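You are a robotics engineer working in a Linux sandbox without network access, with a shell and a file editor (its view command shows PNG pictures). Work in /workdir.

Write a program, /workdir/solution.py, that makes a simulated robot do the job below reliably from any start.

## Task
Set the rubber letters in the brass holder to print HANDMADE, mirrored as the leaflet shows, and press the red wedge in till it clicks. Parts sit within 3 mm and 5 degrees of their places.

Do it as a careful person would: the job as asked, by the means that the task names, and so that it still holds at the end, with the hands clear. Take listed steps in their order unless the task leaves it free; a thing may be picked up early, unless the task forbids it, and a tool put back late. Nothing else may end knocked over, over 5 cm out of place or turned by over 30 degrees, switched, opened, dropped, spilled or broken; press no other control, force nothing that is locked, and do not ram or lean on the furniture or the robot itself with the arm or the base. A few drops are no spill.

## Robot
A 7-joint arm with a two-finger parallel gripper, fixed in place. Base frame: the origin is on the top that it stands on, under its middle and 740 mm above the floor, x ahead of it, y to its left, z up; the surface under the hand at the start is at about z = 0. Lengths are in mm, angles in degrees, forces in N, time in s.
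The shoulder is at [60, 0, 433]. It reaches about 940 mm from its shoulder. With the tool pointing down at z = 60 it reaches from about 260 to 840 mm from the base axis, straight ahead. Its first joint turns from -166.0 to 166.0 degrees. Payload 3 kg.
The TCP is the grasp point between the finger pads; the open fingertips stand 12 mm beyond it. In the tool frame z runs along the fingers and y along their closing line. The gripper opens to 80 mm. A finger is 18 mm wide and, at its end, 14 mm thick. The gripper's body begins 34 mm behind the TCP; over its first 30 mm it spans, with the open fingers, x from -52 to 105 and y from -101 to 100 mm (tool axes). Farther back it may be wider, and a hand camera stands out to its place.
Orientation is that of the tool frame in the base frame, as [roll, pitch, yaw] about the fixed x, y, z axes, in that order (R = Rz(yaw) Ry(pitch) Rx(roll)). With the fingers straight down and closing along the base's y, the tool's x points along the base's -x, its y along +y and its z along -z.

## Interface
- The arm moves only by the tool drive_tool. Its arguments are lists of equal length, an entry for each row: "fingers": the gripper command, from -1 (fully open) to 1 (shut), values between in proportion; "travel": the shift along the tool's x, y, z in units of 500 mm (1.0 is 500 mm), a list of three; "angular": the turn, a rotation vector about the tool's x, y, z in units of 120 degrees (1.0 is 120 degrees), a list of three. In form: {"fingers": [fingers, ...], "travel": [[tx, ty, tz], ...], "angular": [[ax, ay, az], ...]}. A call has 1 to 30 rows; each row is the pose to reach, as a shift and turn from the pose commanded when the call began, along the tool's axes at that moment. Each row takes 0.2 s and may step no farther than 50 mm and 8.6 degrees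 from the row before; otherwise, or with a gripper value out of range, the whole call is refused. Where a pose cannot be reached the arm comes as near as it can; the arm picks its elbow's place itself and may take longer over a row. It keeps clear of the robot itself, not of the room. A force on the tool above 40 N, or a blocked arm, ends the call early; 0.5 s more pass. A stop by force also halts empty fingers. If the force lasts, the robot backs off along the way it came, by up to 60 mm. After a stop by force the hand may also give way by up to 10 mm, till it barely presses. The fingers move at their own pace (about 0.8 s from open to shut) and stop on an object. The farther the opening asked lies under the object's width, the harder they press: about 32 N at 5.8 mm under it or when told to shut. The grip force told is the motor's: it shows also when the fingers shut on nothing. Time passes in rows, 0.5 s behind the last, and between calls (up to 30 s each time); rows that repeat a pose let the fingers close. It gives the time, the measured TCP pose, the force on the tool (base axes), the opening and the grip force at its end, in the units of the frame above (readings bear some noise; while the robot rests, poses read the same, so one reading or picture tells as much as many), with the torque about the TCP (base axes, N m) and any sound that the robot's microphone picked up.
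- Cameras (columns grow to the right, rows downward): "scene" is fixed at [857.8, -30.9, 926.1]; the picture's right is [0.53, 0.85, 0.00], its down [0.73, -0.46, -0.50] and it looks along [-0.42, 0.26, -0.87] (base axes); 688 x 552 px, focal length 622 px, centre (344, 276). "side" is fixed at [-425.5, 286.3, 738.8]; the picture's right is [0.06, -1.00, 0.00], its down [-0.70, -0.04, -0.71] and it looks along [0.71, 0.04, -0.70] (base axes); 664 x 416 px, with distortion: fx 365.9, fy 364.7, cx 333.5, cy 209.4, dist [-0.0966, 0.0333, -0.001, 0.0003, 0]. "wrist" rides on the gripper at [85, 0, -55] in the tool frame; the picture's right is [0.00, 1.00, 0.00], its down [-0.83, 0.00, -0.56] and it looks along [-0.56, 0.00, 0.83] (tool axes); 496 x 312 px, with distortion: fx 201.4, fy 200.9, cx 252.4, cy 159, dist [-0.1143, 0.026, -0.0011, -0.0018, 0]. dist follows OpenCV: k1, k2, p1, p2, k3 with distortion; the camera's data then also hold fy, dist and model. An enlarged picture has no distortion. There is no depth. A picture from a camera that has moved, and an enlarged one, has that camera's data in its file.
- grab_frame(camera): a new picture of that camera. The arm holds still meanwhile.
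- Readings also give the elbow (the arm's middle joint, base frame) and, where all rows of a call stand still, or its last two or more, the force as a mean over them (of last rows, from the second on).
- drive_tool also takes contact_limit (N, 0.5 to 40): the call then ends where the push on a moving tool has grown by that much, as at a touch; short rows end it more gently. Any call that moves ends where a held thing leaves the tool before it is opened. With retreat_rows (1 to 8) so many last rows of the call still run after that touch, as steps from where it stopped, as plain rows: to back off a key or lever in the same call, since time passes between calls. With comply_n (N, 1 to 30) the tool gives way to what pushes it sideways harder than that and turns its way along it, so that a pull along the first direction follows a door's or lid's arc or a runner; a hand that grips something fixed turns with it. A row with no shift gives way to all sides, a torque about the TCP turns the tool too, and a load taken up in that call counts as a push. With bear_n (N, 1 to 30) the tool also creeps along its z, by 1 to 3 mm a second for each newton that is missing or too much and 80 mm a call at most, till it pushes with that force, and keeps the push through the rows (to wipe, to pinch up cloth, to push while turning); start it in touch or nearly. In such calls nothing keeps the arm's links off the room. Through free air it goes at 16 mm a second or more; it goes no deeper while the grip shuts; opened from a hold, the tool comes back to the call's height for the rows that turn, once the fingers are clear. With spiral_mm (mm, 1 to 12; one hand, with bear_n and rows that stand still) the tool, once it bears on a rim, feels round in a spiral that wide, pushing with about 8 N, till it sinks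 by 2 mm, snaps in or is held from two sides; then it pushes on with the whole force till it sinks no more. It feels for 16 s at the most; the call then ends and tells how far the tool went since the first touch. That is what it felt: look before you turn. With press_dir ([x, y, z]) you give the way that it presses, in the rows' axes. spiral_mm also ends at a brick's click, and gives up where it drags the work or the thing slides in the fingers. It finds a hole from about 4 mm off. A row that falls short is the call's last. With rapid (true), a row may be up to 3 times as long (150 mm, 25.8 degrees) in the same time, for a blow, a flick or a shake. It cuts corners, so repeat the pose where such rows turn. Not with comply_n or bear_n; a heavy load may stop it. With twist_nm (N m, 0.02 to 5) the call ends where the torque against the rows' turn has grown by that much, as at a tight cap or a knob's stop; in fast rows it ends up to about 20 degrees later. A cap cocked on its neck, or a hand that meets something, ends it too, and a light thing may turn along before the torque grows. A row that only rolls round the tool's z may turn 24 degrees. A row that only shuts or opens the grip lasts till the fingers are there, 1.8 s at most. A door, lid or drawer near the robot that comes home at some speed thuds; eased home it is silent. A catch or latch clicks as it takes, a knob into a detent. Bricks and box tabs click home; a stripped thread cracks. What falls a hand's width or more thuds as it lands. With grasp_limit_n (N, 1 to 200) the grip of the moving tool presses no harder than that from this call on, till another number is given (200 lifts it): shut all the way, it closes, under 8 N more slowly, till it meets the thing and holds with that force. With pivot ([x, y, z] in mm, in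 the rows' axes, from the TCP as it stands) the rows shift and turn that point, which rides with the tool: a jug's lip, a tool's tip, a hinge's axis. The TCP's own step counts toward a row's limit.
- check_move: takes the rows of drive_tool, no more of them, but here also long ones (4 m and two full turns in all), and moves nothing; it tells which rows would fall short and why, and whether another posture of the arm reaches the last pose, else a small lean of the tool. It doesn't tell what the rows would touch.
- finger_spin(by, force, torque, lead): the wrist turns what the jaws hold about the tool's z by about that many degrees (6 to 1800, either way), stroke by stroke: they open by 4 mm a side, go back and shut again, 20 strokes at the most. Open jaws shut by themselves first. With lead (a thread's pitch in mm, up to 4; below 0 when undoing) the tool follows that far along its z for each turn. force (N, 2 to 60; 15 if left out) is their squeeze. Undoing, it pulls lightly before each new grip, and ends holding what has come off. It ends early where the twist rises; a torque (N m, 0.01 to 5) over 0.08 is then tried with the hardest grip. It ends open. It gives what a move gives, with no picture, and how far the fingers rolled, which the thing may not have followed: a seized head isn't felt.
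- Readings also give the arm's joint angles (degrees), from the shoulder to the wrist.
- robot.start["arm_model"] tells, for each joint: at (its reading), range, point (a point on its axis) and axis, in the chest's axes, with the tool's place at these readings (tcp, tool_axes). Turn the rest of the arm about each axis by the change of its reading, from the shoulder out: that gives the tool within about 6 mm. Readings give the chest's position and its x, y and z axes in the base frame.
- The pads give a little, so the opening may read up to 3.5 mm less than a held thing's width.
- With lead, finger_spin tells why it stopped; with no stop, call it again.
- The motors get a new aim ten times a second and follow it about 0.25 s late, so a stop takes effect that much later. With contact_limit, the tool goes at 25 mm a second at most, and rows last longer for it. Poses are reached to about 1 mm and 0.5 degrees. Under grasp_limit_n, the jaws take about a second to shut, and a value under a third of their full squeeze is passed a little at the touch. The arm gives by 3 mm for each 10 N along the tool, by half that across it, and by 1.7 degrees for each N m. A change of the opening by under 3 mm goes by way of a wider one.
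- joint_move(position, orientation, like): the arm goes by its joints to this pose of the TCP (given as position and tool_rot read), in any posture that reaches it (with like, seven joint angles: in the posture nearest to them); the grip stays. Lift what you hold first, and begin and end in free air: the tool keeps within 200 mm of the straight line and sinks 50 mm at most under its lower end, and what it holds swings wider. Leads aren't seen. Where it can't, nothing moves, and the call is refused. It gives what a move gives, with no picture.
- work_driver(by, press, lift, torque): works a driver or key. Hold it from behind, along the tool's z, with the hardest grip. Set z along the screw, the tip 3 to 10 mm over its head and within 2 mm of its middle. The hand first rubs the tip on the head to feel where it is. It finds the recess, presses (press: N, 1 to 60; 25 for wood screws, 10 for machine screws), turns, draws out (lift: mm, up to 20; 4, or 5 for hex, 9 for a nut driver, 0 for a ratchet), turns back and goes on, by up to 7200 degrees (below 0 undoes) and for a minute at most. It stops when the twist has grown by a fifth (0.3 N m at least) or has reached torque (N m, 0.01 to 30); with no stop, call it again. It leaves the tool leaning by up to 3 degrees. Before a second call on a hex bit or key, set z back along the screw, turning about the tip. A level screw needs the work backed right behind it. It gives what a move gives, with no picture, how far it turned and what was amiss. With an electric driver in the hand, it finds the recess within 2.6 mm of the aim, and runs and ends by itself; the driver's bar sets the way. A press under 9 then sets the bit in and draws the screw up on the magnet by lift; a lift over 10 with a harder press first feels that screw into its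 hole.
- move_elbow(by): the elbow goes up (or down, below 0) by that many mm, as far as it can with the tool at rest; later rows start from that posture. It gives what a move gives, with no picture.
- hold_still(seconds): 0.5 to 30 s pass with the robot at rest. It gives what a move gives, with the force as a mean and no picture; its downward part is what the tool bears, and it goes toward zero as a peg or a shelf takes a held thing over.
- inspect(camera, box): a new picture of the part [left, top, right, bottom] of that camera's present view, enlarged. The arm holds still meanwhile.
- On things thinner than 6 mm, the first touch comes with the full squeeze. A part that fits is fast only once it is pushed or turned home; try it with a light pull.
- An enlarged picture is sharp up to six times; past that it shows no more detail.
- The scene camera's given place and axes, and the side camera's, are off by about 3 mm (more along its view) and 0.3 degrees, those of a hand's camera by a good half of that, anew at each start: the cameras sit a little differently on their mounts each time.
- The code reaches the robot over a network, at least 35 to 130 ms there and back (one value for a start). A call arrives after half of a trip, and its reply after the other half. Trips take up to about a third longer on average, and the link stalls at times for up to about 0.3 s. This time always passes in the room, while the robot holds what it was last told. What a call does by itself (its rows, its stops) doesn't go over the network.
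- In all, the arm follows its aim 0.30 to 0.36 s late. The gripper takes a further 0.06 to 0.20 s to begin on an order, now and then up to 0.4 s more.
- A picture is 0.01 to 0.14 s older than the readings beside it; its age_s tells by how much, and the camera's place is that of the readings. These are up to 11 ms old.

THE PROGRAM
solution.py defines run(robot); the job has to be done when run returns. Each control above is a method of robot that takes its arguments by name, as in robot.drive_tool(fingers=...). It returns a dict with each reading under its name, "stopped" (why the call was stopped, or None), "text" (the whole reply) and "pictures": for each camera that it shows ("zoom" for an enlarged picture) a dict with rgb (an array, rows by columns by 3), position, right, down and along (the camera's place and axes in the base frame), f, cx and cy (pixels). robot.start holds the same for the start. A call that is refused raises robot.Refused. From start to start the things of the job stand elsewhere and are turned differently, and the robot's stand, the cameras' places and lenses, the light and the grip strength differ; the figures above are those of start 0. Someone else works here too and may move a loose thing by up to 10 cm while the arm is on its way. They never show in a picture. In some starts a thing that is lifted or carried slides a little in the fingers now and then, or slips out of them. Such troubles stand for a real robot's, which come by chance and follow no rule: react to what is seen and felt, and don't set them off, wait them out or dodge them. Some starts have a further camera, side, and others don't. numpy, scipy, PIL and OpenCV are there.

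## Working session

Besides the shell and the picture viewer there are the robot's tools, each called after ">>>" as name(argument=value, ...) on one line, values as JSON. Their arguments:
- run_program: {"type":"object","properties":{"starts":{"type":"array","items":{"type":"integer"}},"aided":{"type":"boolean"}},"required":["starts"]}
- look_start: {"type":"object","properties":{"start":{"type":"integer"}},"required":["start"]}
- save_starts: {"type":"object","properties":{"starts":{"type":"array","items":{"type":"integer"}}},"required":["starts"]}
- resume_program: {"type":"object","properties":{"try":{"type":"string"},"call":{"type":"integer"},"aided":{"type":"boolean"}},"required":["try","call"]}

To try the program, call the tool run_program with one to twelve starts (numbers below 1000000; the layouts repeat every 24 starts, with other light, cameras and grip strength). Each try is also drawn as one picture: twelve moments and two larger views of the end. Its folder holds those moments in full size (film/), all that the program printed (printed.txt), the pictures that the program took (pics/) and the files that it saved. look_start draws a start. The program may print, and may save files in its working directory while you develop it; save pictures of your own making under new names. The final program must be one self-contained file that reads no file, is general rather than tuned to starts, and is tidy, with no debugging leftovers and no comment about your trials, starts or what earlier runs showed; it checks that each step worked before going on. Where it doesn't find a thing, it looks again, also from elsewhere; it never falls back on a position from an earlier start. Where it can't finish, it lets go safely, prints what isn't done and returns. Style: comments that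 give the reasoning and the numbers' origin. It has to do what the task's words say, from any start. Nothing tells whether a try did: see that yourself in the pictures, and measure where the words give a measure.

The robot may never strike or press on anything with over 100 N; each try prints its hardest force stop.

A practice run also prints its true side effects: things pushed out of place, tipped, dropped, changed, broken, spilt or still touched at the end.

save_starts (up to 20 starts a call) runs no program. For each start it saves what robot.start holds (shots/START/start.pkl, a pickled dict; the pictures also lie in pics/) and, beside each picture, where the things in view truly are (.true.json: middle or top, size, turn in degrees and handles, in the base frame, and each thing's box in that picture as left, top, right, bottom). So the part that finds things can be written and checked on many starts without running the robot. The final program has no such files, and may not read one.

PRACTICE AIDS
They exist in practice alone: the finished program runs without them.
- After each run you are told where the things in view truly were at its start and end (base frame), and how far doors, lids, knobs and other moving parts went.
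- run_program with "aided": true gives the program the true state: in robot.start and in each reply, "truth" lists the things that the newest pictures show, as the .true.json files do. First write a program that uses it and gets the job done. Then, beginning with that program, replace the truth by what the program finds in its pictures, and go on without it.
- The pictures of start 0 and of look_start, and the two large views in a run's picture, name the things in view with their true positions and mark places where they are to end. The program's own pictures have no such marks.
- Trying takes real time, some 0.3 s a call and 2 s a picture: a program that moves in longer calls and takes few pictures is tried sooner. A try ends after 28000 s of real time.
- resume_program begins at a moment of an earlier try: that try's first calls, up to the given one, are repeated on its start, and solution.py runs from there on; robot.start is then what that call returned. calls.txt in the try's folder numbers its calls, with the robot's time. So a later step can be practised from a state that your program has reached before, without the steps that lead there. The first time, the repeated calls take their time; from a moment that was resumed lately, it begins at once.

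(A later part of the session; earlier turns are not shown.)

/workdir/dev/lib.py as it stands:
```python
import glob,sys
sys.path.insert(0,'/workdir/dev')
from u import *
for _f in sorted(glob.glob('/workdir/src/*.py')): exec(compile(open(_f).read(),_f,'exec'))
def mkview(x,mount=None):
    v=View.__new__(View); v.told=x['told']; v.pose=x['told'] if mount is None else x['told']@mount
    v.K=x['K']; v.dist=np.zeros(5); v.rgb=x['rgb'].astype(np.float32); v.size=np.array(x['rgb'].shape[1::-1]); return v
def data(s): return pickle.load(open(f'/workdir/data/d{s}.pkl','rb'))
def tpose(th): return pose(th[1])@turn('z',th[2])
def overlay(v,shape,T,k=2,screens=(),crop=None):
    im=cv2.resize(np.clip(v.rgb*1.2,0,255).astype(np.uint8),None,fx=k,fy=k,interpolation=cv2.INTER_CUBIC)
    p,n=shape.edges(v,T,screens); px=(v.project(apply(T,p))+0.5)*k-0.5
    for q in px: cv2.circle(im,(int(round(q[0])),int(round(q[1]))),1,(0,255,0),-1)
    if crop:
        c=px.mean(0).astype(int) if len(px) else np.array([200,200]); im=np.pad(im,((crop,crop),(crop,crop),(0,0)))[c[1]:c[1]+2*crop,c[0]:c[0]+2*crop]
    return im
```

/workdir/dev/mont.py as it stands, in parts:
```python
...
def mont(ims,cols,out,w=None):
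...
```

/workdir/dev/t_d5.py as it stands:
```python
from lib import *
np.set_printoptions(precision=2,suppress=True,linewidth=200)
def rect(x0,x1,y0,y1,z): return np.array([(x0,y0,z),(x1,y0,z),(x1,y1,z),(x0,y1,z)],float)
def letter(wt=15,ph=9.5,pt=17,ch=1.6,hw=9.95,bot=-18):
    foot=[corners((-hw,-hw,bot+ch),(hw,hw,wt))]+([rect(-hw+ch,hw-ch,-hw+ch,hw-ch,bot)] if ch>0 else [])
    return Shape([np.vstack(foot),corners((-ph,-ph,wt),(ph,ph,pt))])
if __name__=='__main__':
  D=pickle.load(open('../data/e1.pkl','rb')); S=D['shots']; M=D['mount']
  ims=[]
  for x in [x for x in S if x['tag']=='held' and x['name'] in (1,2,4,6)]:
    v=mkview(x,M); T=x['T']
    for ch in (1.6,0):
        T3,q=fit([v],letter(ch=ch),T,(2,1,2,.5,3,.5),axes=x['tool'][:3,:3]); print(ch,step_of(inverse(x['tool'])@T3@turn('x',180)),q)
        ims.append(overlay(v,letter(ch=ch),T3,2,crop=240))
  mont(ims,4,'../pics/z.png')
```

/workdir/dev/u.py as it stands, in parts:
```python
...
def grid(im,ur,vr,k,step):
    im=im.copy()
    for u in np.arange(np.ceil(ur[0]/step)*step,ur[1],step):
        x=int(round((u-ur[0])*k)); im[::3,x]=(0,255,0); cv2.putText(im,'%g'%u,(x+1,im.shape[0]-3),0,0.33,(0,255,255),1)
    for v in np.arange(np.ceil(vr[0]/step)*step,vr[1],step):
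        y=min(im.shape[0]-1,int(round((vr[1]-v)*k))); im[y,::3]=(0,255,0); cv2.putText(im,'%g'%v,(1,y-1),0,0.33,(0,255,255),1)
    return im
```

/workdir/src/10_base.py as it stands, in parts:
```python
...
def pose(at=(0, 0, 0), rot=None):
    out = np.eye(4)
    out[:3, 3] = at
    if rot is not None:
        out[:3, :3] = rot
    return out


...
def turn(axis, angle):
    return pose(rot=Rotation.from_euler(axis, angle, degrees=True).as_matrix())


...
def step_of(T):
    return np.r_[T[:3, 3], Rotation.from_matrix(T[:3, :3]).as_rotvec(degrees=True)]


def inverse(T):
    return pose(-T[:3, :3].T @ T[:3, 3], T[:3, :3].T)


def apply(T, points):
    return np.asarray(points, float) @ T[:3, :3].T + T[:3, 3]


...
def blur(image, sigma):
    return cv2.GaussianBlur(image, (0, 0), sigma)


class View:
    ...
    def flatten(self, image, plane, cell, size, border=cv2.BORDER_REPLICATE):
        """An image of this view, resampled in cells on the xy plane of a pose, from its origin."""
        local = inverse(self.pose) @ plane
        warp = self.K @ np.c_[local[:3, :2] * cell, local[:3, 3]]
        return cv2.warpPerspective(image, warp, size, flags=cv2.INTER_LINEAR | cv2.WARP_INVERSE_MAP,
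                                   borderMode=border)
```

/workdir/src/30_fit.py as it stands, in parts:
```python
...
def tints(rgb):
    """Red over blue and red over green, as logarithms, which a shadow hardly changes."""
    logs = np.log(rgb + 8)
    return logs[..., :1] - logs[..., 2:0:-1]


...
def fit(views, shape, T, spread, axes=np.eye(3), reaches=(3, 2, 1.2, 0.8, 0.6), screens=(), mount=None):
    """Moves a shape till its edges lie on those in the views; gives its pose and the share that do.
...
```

View /workdir/pics/z.png

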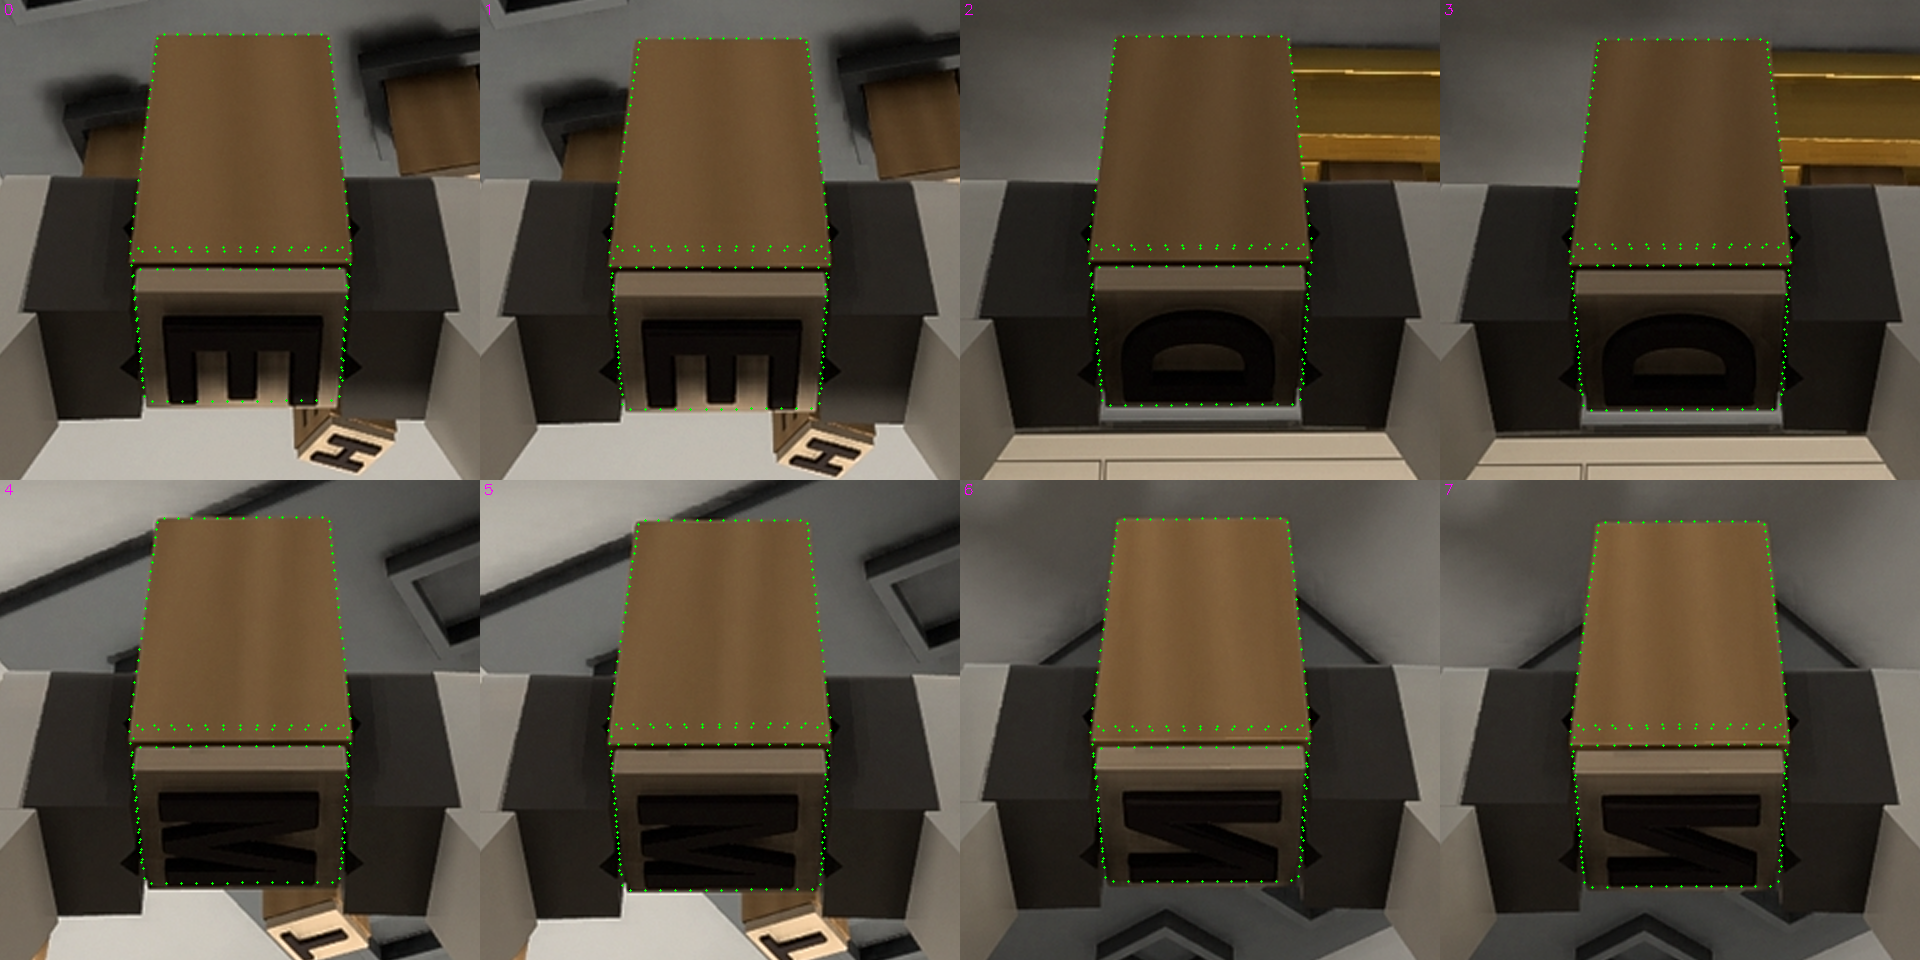

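```bash
cd /workdir/dev; cat > t_d6.py <<'E'
from t_d5 import *
D=pickle.load(open('../data/e1.pkl','rb')); S=D['shots']; M=D['mount']
sets=[]
for i in (1,2,3,4,6,7,8):
    X={x['tag']:x for x in S if x['name']==i}
    sets.append(([mkview(X[t],M) for t in('hover','low')],mkview(X['held'],M),X))
def ev(P,pr=False):
    sh=letter(**P); out=[]
    for V,vh,X in sets:
        T,q=fit(V,sh,X['hover']['T'],(2,2,.5,.01,.01,2),reaches=(2,1,.6,.4))
        T3,q3=fit([vh],sh,X['held']['T'],(2,1,2,.5,3,.5),axes=X['held']['tool'][:3,:3],reaches=(2,1,.6,.4))
        out.append((q,q3,*step_of(inverse(X['held']['T'])@T3)[[0,2,4]]*(np.sign((X['held']['tool'][:3,0]@T[:3,0])),1,np.sign((X['held']['tool'][:3,0]@T[:3,0]))),T[2,3]%6))
    if pr: print(P,np.mean(out,0),np.std(out,0))
    return np.mean(out,0)[:2].sum()
for wt,pt in ((15,17),(14,16.5),(14,17),(13.5,16.5),(13,16),(13,15.5),(13.5,16),(14,16)):
    for ch in (0,1,1.6): ev(dict(wt=wt,pt=pt,ch=ch),True)
E
python3 t_d6.py
```

```text
{'wt': 15, 'pt': 17, 'ch': 0} [ 0.89  0.76 -0.25  0.21  6.69  0.15] [0.02 0.01 0.38 0.37 0.24 0.14]
{'wt': 15, 'pt': 17, 'ch': 1} [0.9  0.76 0.04 0.19 4.89 0.19] [0.01 0.01 0.39 0.41 0.39 0.09]
{'wt': 15, 'pt': 17, 'ch': 1.6} [0.91 0.76 0.14 0.04 3.62 0.3 ] [0.01 0.03 0.37 0.38 0.92 0.09]
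{'wt': 14, 'pt': 16.5, 'ch': 0} [0.9  0.75 0.08 0.76 6.31 0.56] [0.01 0.01 0.4  0.37 0.27 0.08]
{'wt': 14, 'pt': 16.5, 'ch': 1} [0.91 0.75 0.26 0.62 4.16 0.68] [0.02 0.01 0.39 0.38 0.36 0.06]
{'wt': 14, 'pt': 16.5, 'ch': 1.6} [0.89 0.78 0.3  0.53 2.23 0.67] [0.02 0.05 0.29 0.46 1.72 0.08]
{'wt': 14, 'pt': 17, 'ch': 0} [ 0.89  0.76 -0.18  0.28  6.75  0.3 ] [0.01 0.01 0.39 0.37 0.23 0.12]
{'wt': 14, 'pt': 17, 'ch': 1} [0.9  0.76 0.14 0.28 4.94 0.34] [0.01 0.01 0.33 0.37 0.44 0.14]
{'wt': 14, 'pt': 17, 'ch': 1.6} [0.9  0.75 0.37 0.23 4.15 0.42] [0.01 0.02 0.41 0.34 0.39 0.08]
{'wt': 13.5, 'pt': 16.5, 'ch': 0} [0.89 0.76 0.13 0.82 6.33 0.53] [0.02 0.01 0.35 0.38 0.26 0.13]
{'wt': 13.5, 'pt': 16.5, 'ch': 1} [0.89 0.75 0.33 0.72 4.28 0.71] [0.01 0.01 0.4  0.33 0.4  0.09]
{'wt': 13.5, 'pt': 16.5, 'ch': 1.6} [0.87 0.79 0.34 0.57 2.18 0.79] [0.02 0.07 0.37 0.4  2.08 0.07]
{'wt': 13, 'pt': 16, 'ch': 0} [0.89 0.75 0.26 1.22 5.52 0.9 ] [0.01 0.01 0.33 0.34 0.61 0.11]
{'wt': 13, 'pt': 16, 'ch': 1} [0.85 0.74 0.33 0.86 3.43 0.99] [0.02 0.02 0.32 0.21 0.26 0.12]
{'wt': 13, 'pt': 16, 'ch': 1.6} [ 0.82  0.86  0.28  1.05 -0.44  0.88] [0.03 0.07 0.38 0.36 2.05 0.23]
{'wt': 13, 'pt': 15.5, 'ch': 0} [0.87 0.74 0.18 1.43 4.2  1.12] [0.03 0.02 0.36 0.28 0.57 0.11]
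{'wt': 13, 'pt': 15.5, 'ch': 1} [ 0.83  0.84  0.12  1.36 -0.1   1.02] [0.02 0.06 0.42 0.36 1.8  0.24]
{'wt': 13, 'pt': 15.5, 'ch': 1.6} [ 0.77  0.84  0.25  1.22 -0.89  0.65] [0.05 0.07 0.28 0.44 1.54 0.3 ]
{'wt': 13.5, 'pt': 16, 'ch': 0} [0.9  0.75 0.19 1.16 5.32 0.91] [0.02 0.01 0.34 0.4  0.6  0.04]
{'wt': 13.5, 'pt': 16, 'ch': 1} [0.88 0.76 0.21 0.82 2.89 0.9 ] [0.02 0.04 0.33 0.27 1.16 0.11]
{'wt': 13.5, 'pt': 16, 'ch': 1.6} [ 0.85  0.85  0.16  0.92 -0.77  0.91] [0.02 0.05 0.39 0.38 1.36 0.14]
{'wt': 14, 'pt': 16, 'ch': 0} [0.89 0.74 0.02 1.   5.04 0.74] [0.01 0.01 0.43 0.4  0.51 0.11]
{'wt': 14, 'pt': 16, 'ch': 1} [0.89 0.78 0.13 0.84 2.57 0.9 ] [0.01 0.04 0.25 0.43 1.21 0.07]
{'wt': 14, 'pt': 16, 'ch': 1.6} [0.86 0.81 0.2  0.83 0.11 0.74] [0.03 0.04 0.46 0.42 0.99 0.19]
```

```bash
cd /workdir/dev; cat > t_d7.py <<'E'
from t_d5 import *
D=pickle.load(open('../data/e1.pkl','rb')); S=D['shots']; M=D['mount']
ims=[]
for i in (1,3,6):
    X={x['tag']:x for x in S if x['name']==i}
    V=[mkview(X[t],M) for t in('hover','low')]
    T,q=fit(V,letter(14,9.6,16.5,1),X['hover']['T'],(2,2,.01,.01,.01,2),reaches=(2,1,.6,.4))
    for v,TT in ((V[0],T),(V[1],T),(mkview(X['held'],M),X['held']['T'])):
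        if (v.eye-TT[:3,3])@TT[:3,0]<0: TT=TT@turn('z',180)
        k=18
        pl=TT@pose((10,-6,-20),np.array([[0,0,1],[1,0,0],[0,1,0]]))
        im=v.flatten(v.rgb,pl,1/k,(12*k,48*k))[::-1]
        print(i,apply(inverse(TT),v.eye))
        ims.append(grid(np.clip(im*1.8,0,255).astype(np.uint8),(-6,6),(-20,28),k,2))
mont(ims,9,'../pics/z.png')
E
python3 t_d7.py
```

```text
1 [ 85.25  -2.97 142.09]
1 [85.52 -1.57 95.5 ]
1 [85.02 -1.73 70.79]
3 [ 86.61  -0.5  142.4 ]
3 [85.73 -1.3  96.7 ]
3 [85.18 -0.23 72.1 ]
6 [ 85.42   0.24 142.4 ]
6 [87.64  0.75 98.29]
6 [84.72 -0.98 72.25]
```

View /workdir/pics/z.png

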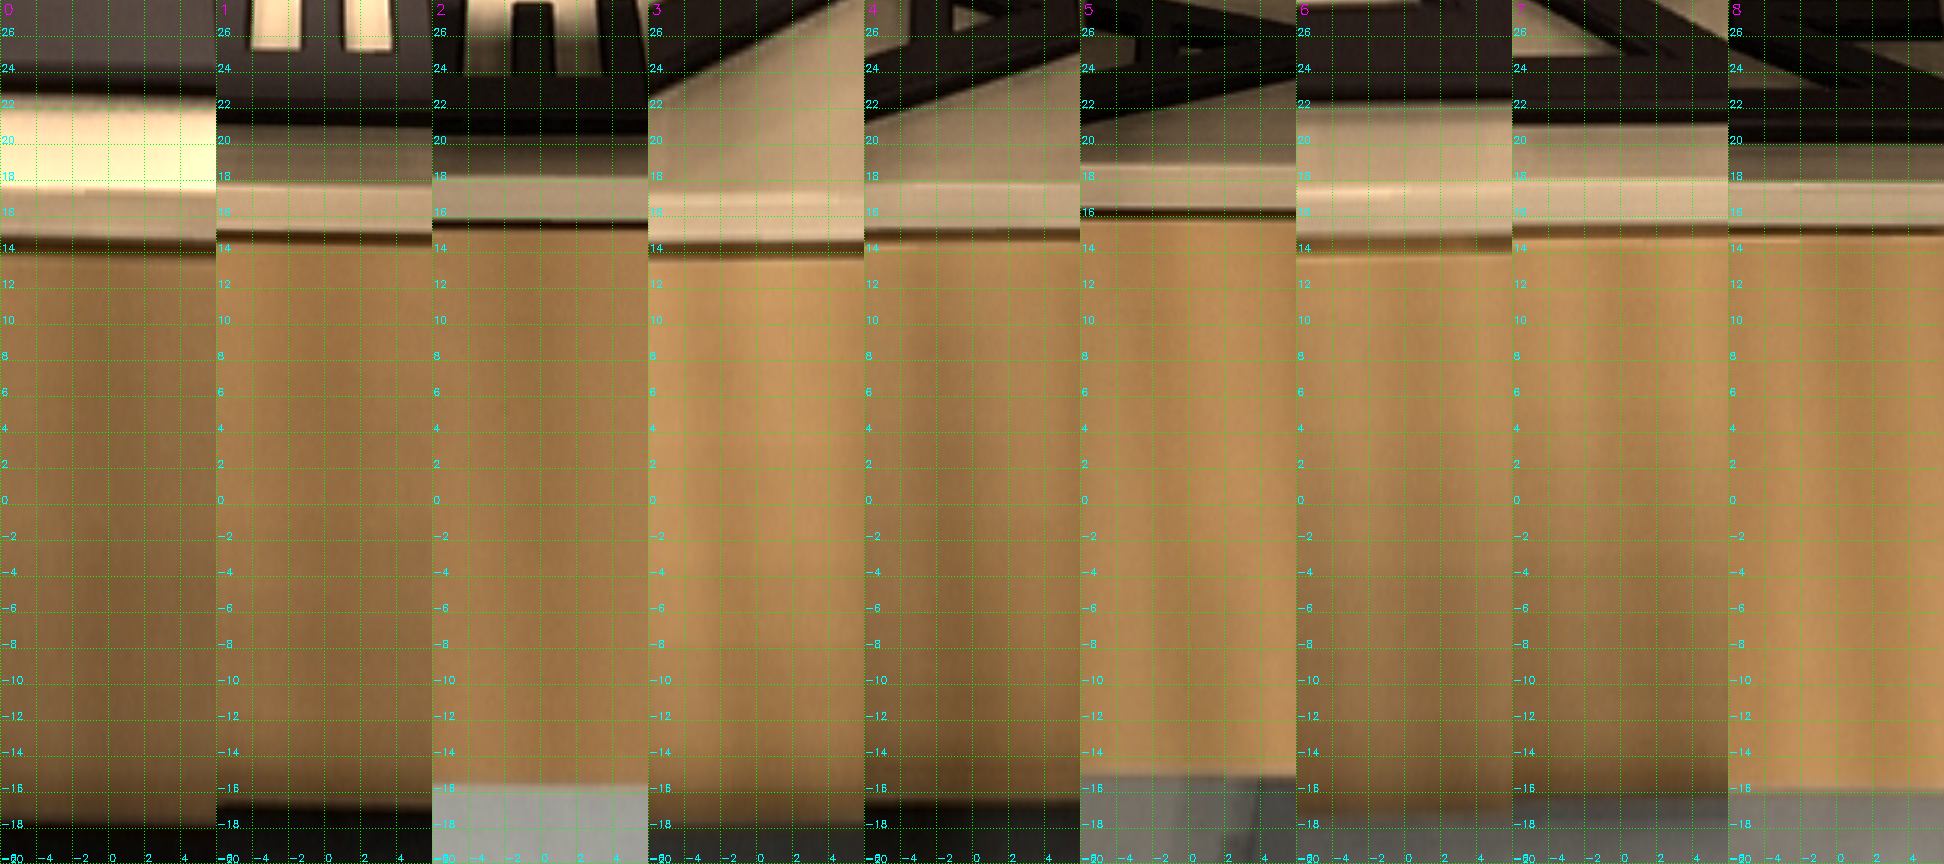

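```bash
cd /workdir/dev; python3 - <<'E'
from lib import *
ims=[]
for s in (18,11,3,12):
    D=data(s)
    X=[x for x in D['shots'] if x['tag']=='survey'][1:3]+[x for x in D['shots'] if x['tag']=='far'][:1]+[x for x in D['shots'] if x['tag']=='near'][1:2]
    for x in X:
        v=mkview(x); t=tints(blur(v.rgb,1.0))[...,0]
        print(s,x['tag'],np.percentile(t,[5,20,50]).round(2))
        ims.append(cv2.applyColorMap(np.clip((t+0.2)/1.2*255,0,255).astype(np.uint8),cv2.COLORMAP_TURBO)[...,::-1])
mont(ims,4,'../pics/z.png')
E
```

```text
18 survey [0.09 0.09 0.1 ]
18 survey [0.06 0.09 0.13]
18 far [0.05 0.07 0.1 ]
18 near [0.06 0.1  0.1 ]
11 survey [0.04 0.06 0.07]
11 survey [0.06 0.07 0.09]
11 far [0.06 0.06 0.07]
11 near [0.05 0.07 0.1 ]
3 survey [-0.    0.01  0.03]
3 survey [-0.    0.01  0.02]
3 far [-0.02  0.01  0.03]
3 near [-0.03  0.01  0.05]
12 survey [0.03 0.05 0.07]
12 survey [0.03 0.05 0.06]
12 far [0.04 0.04 0.05]
12 near [0.05 0.05 0.06]
```

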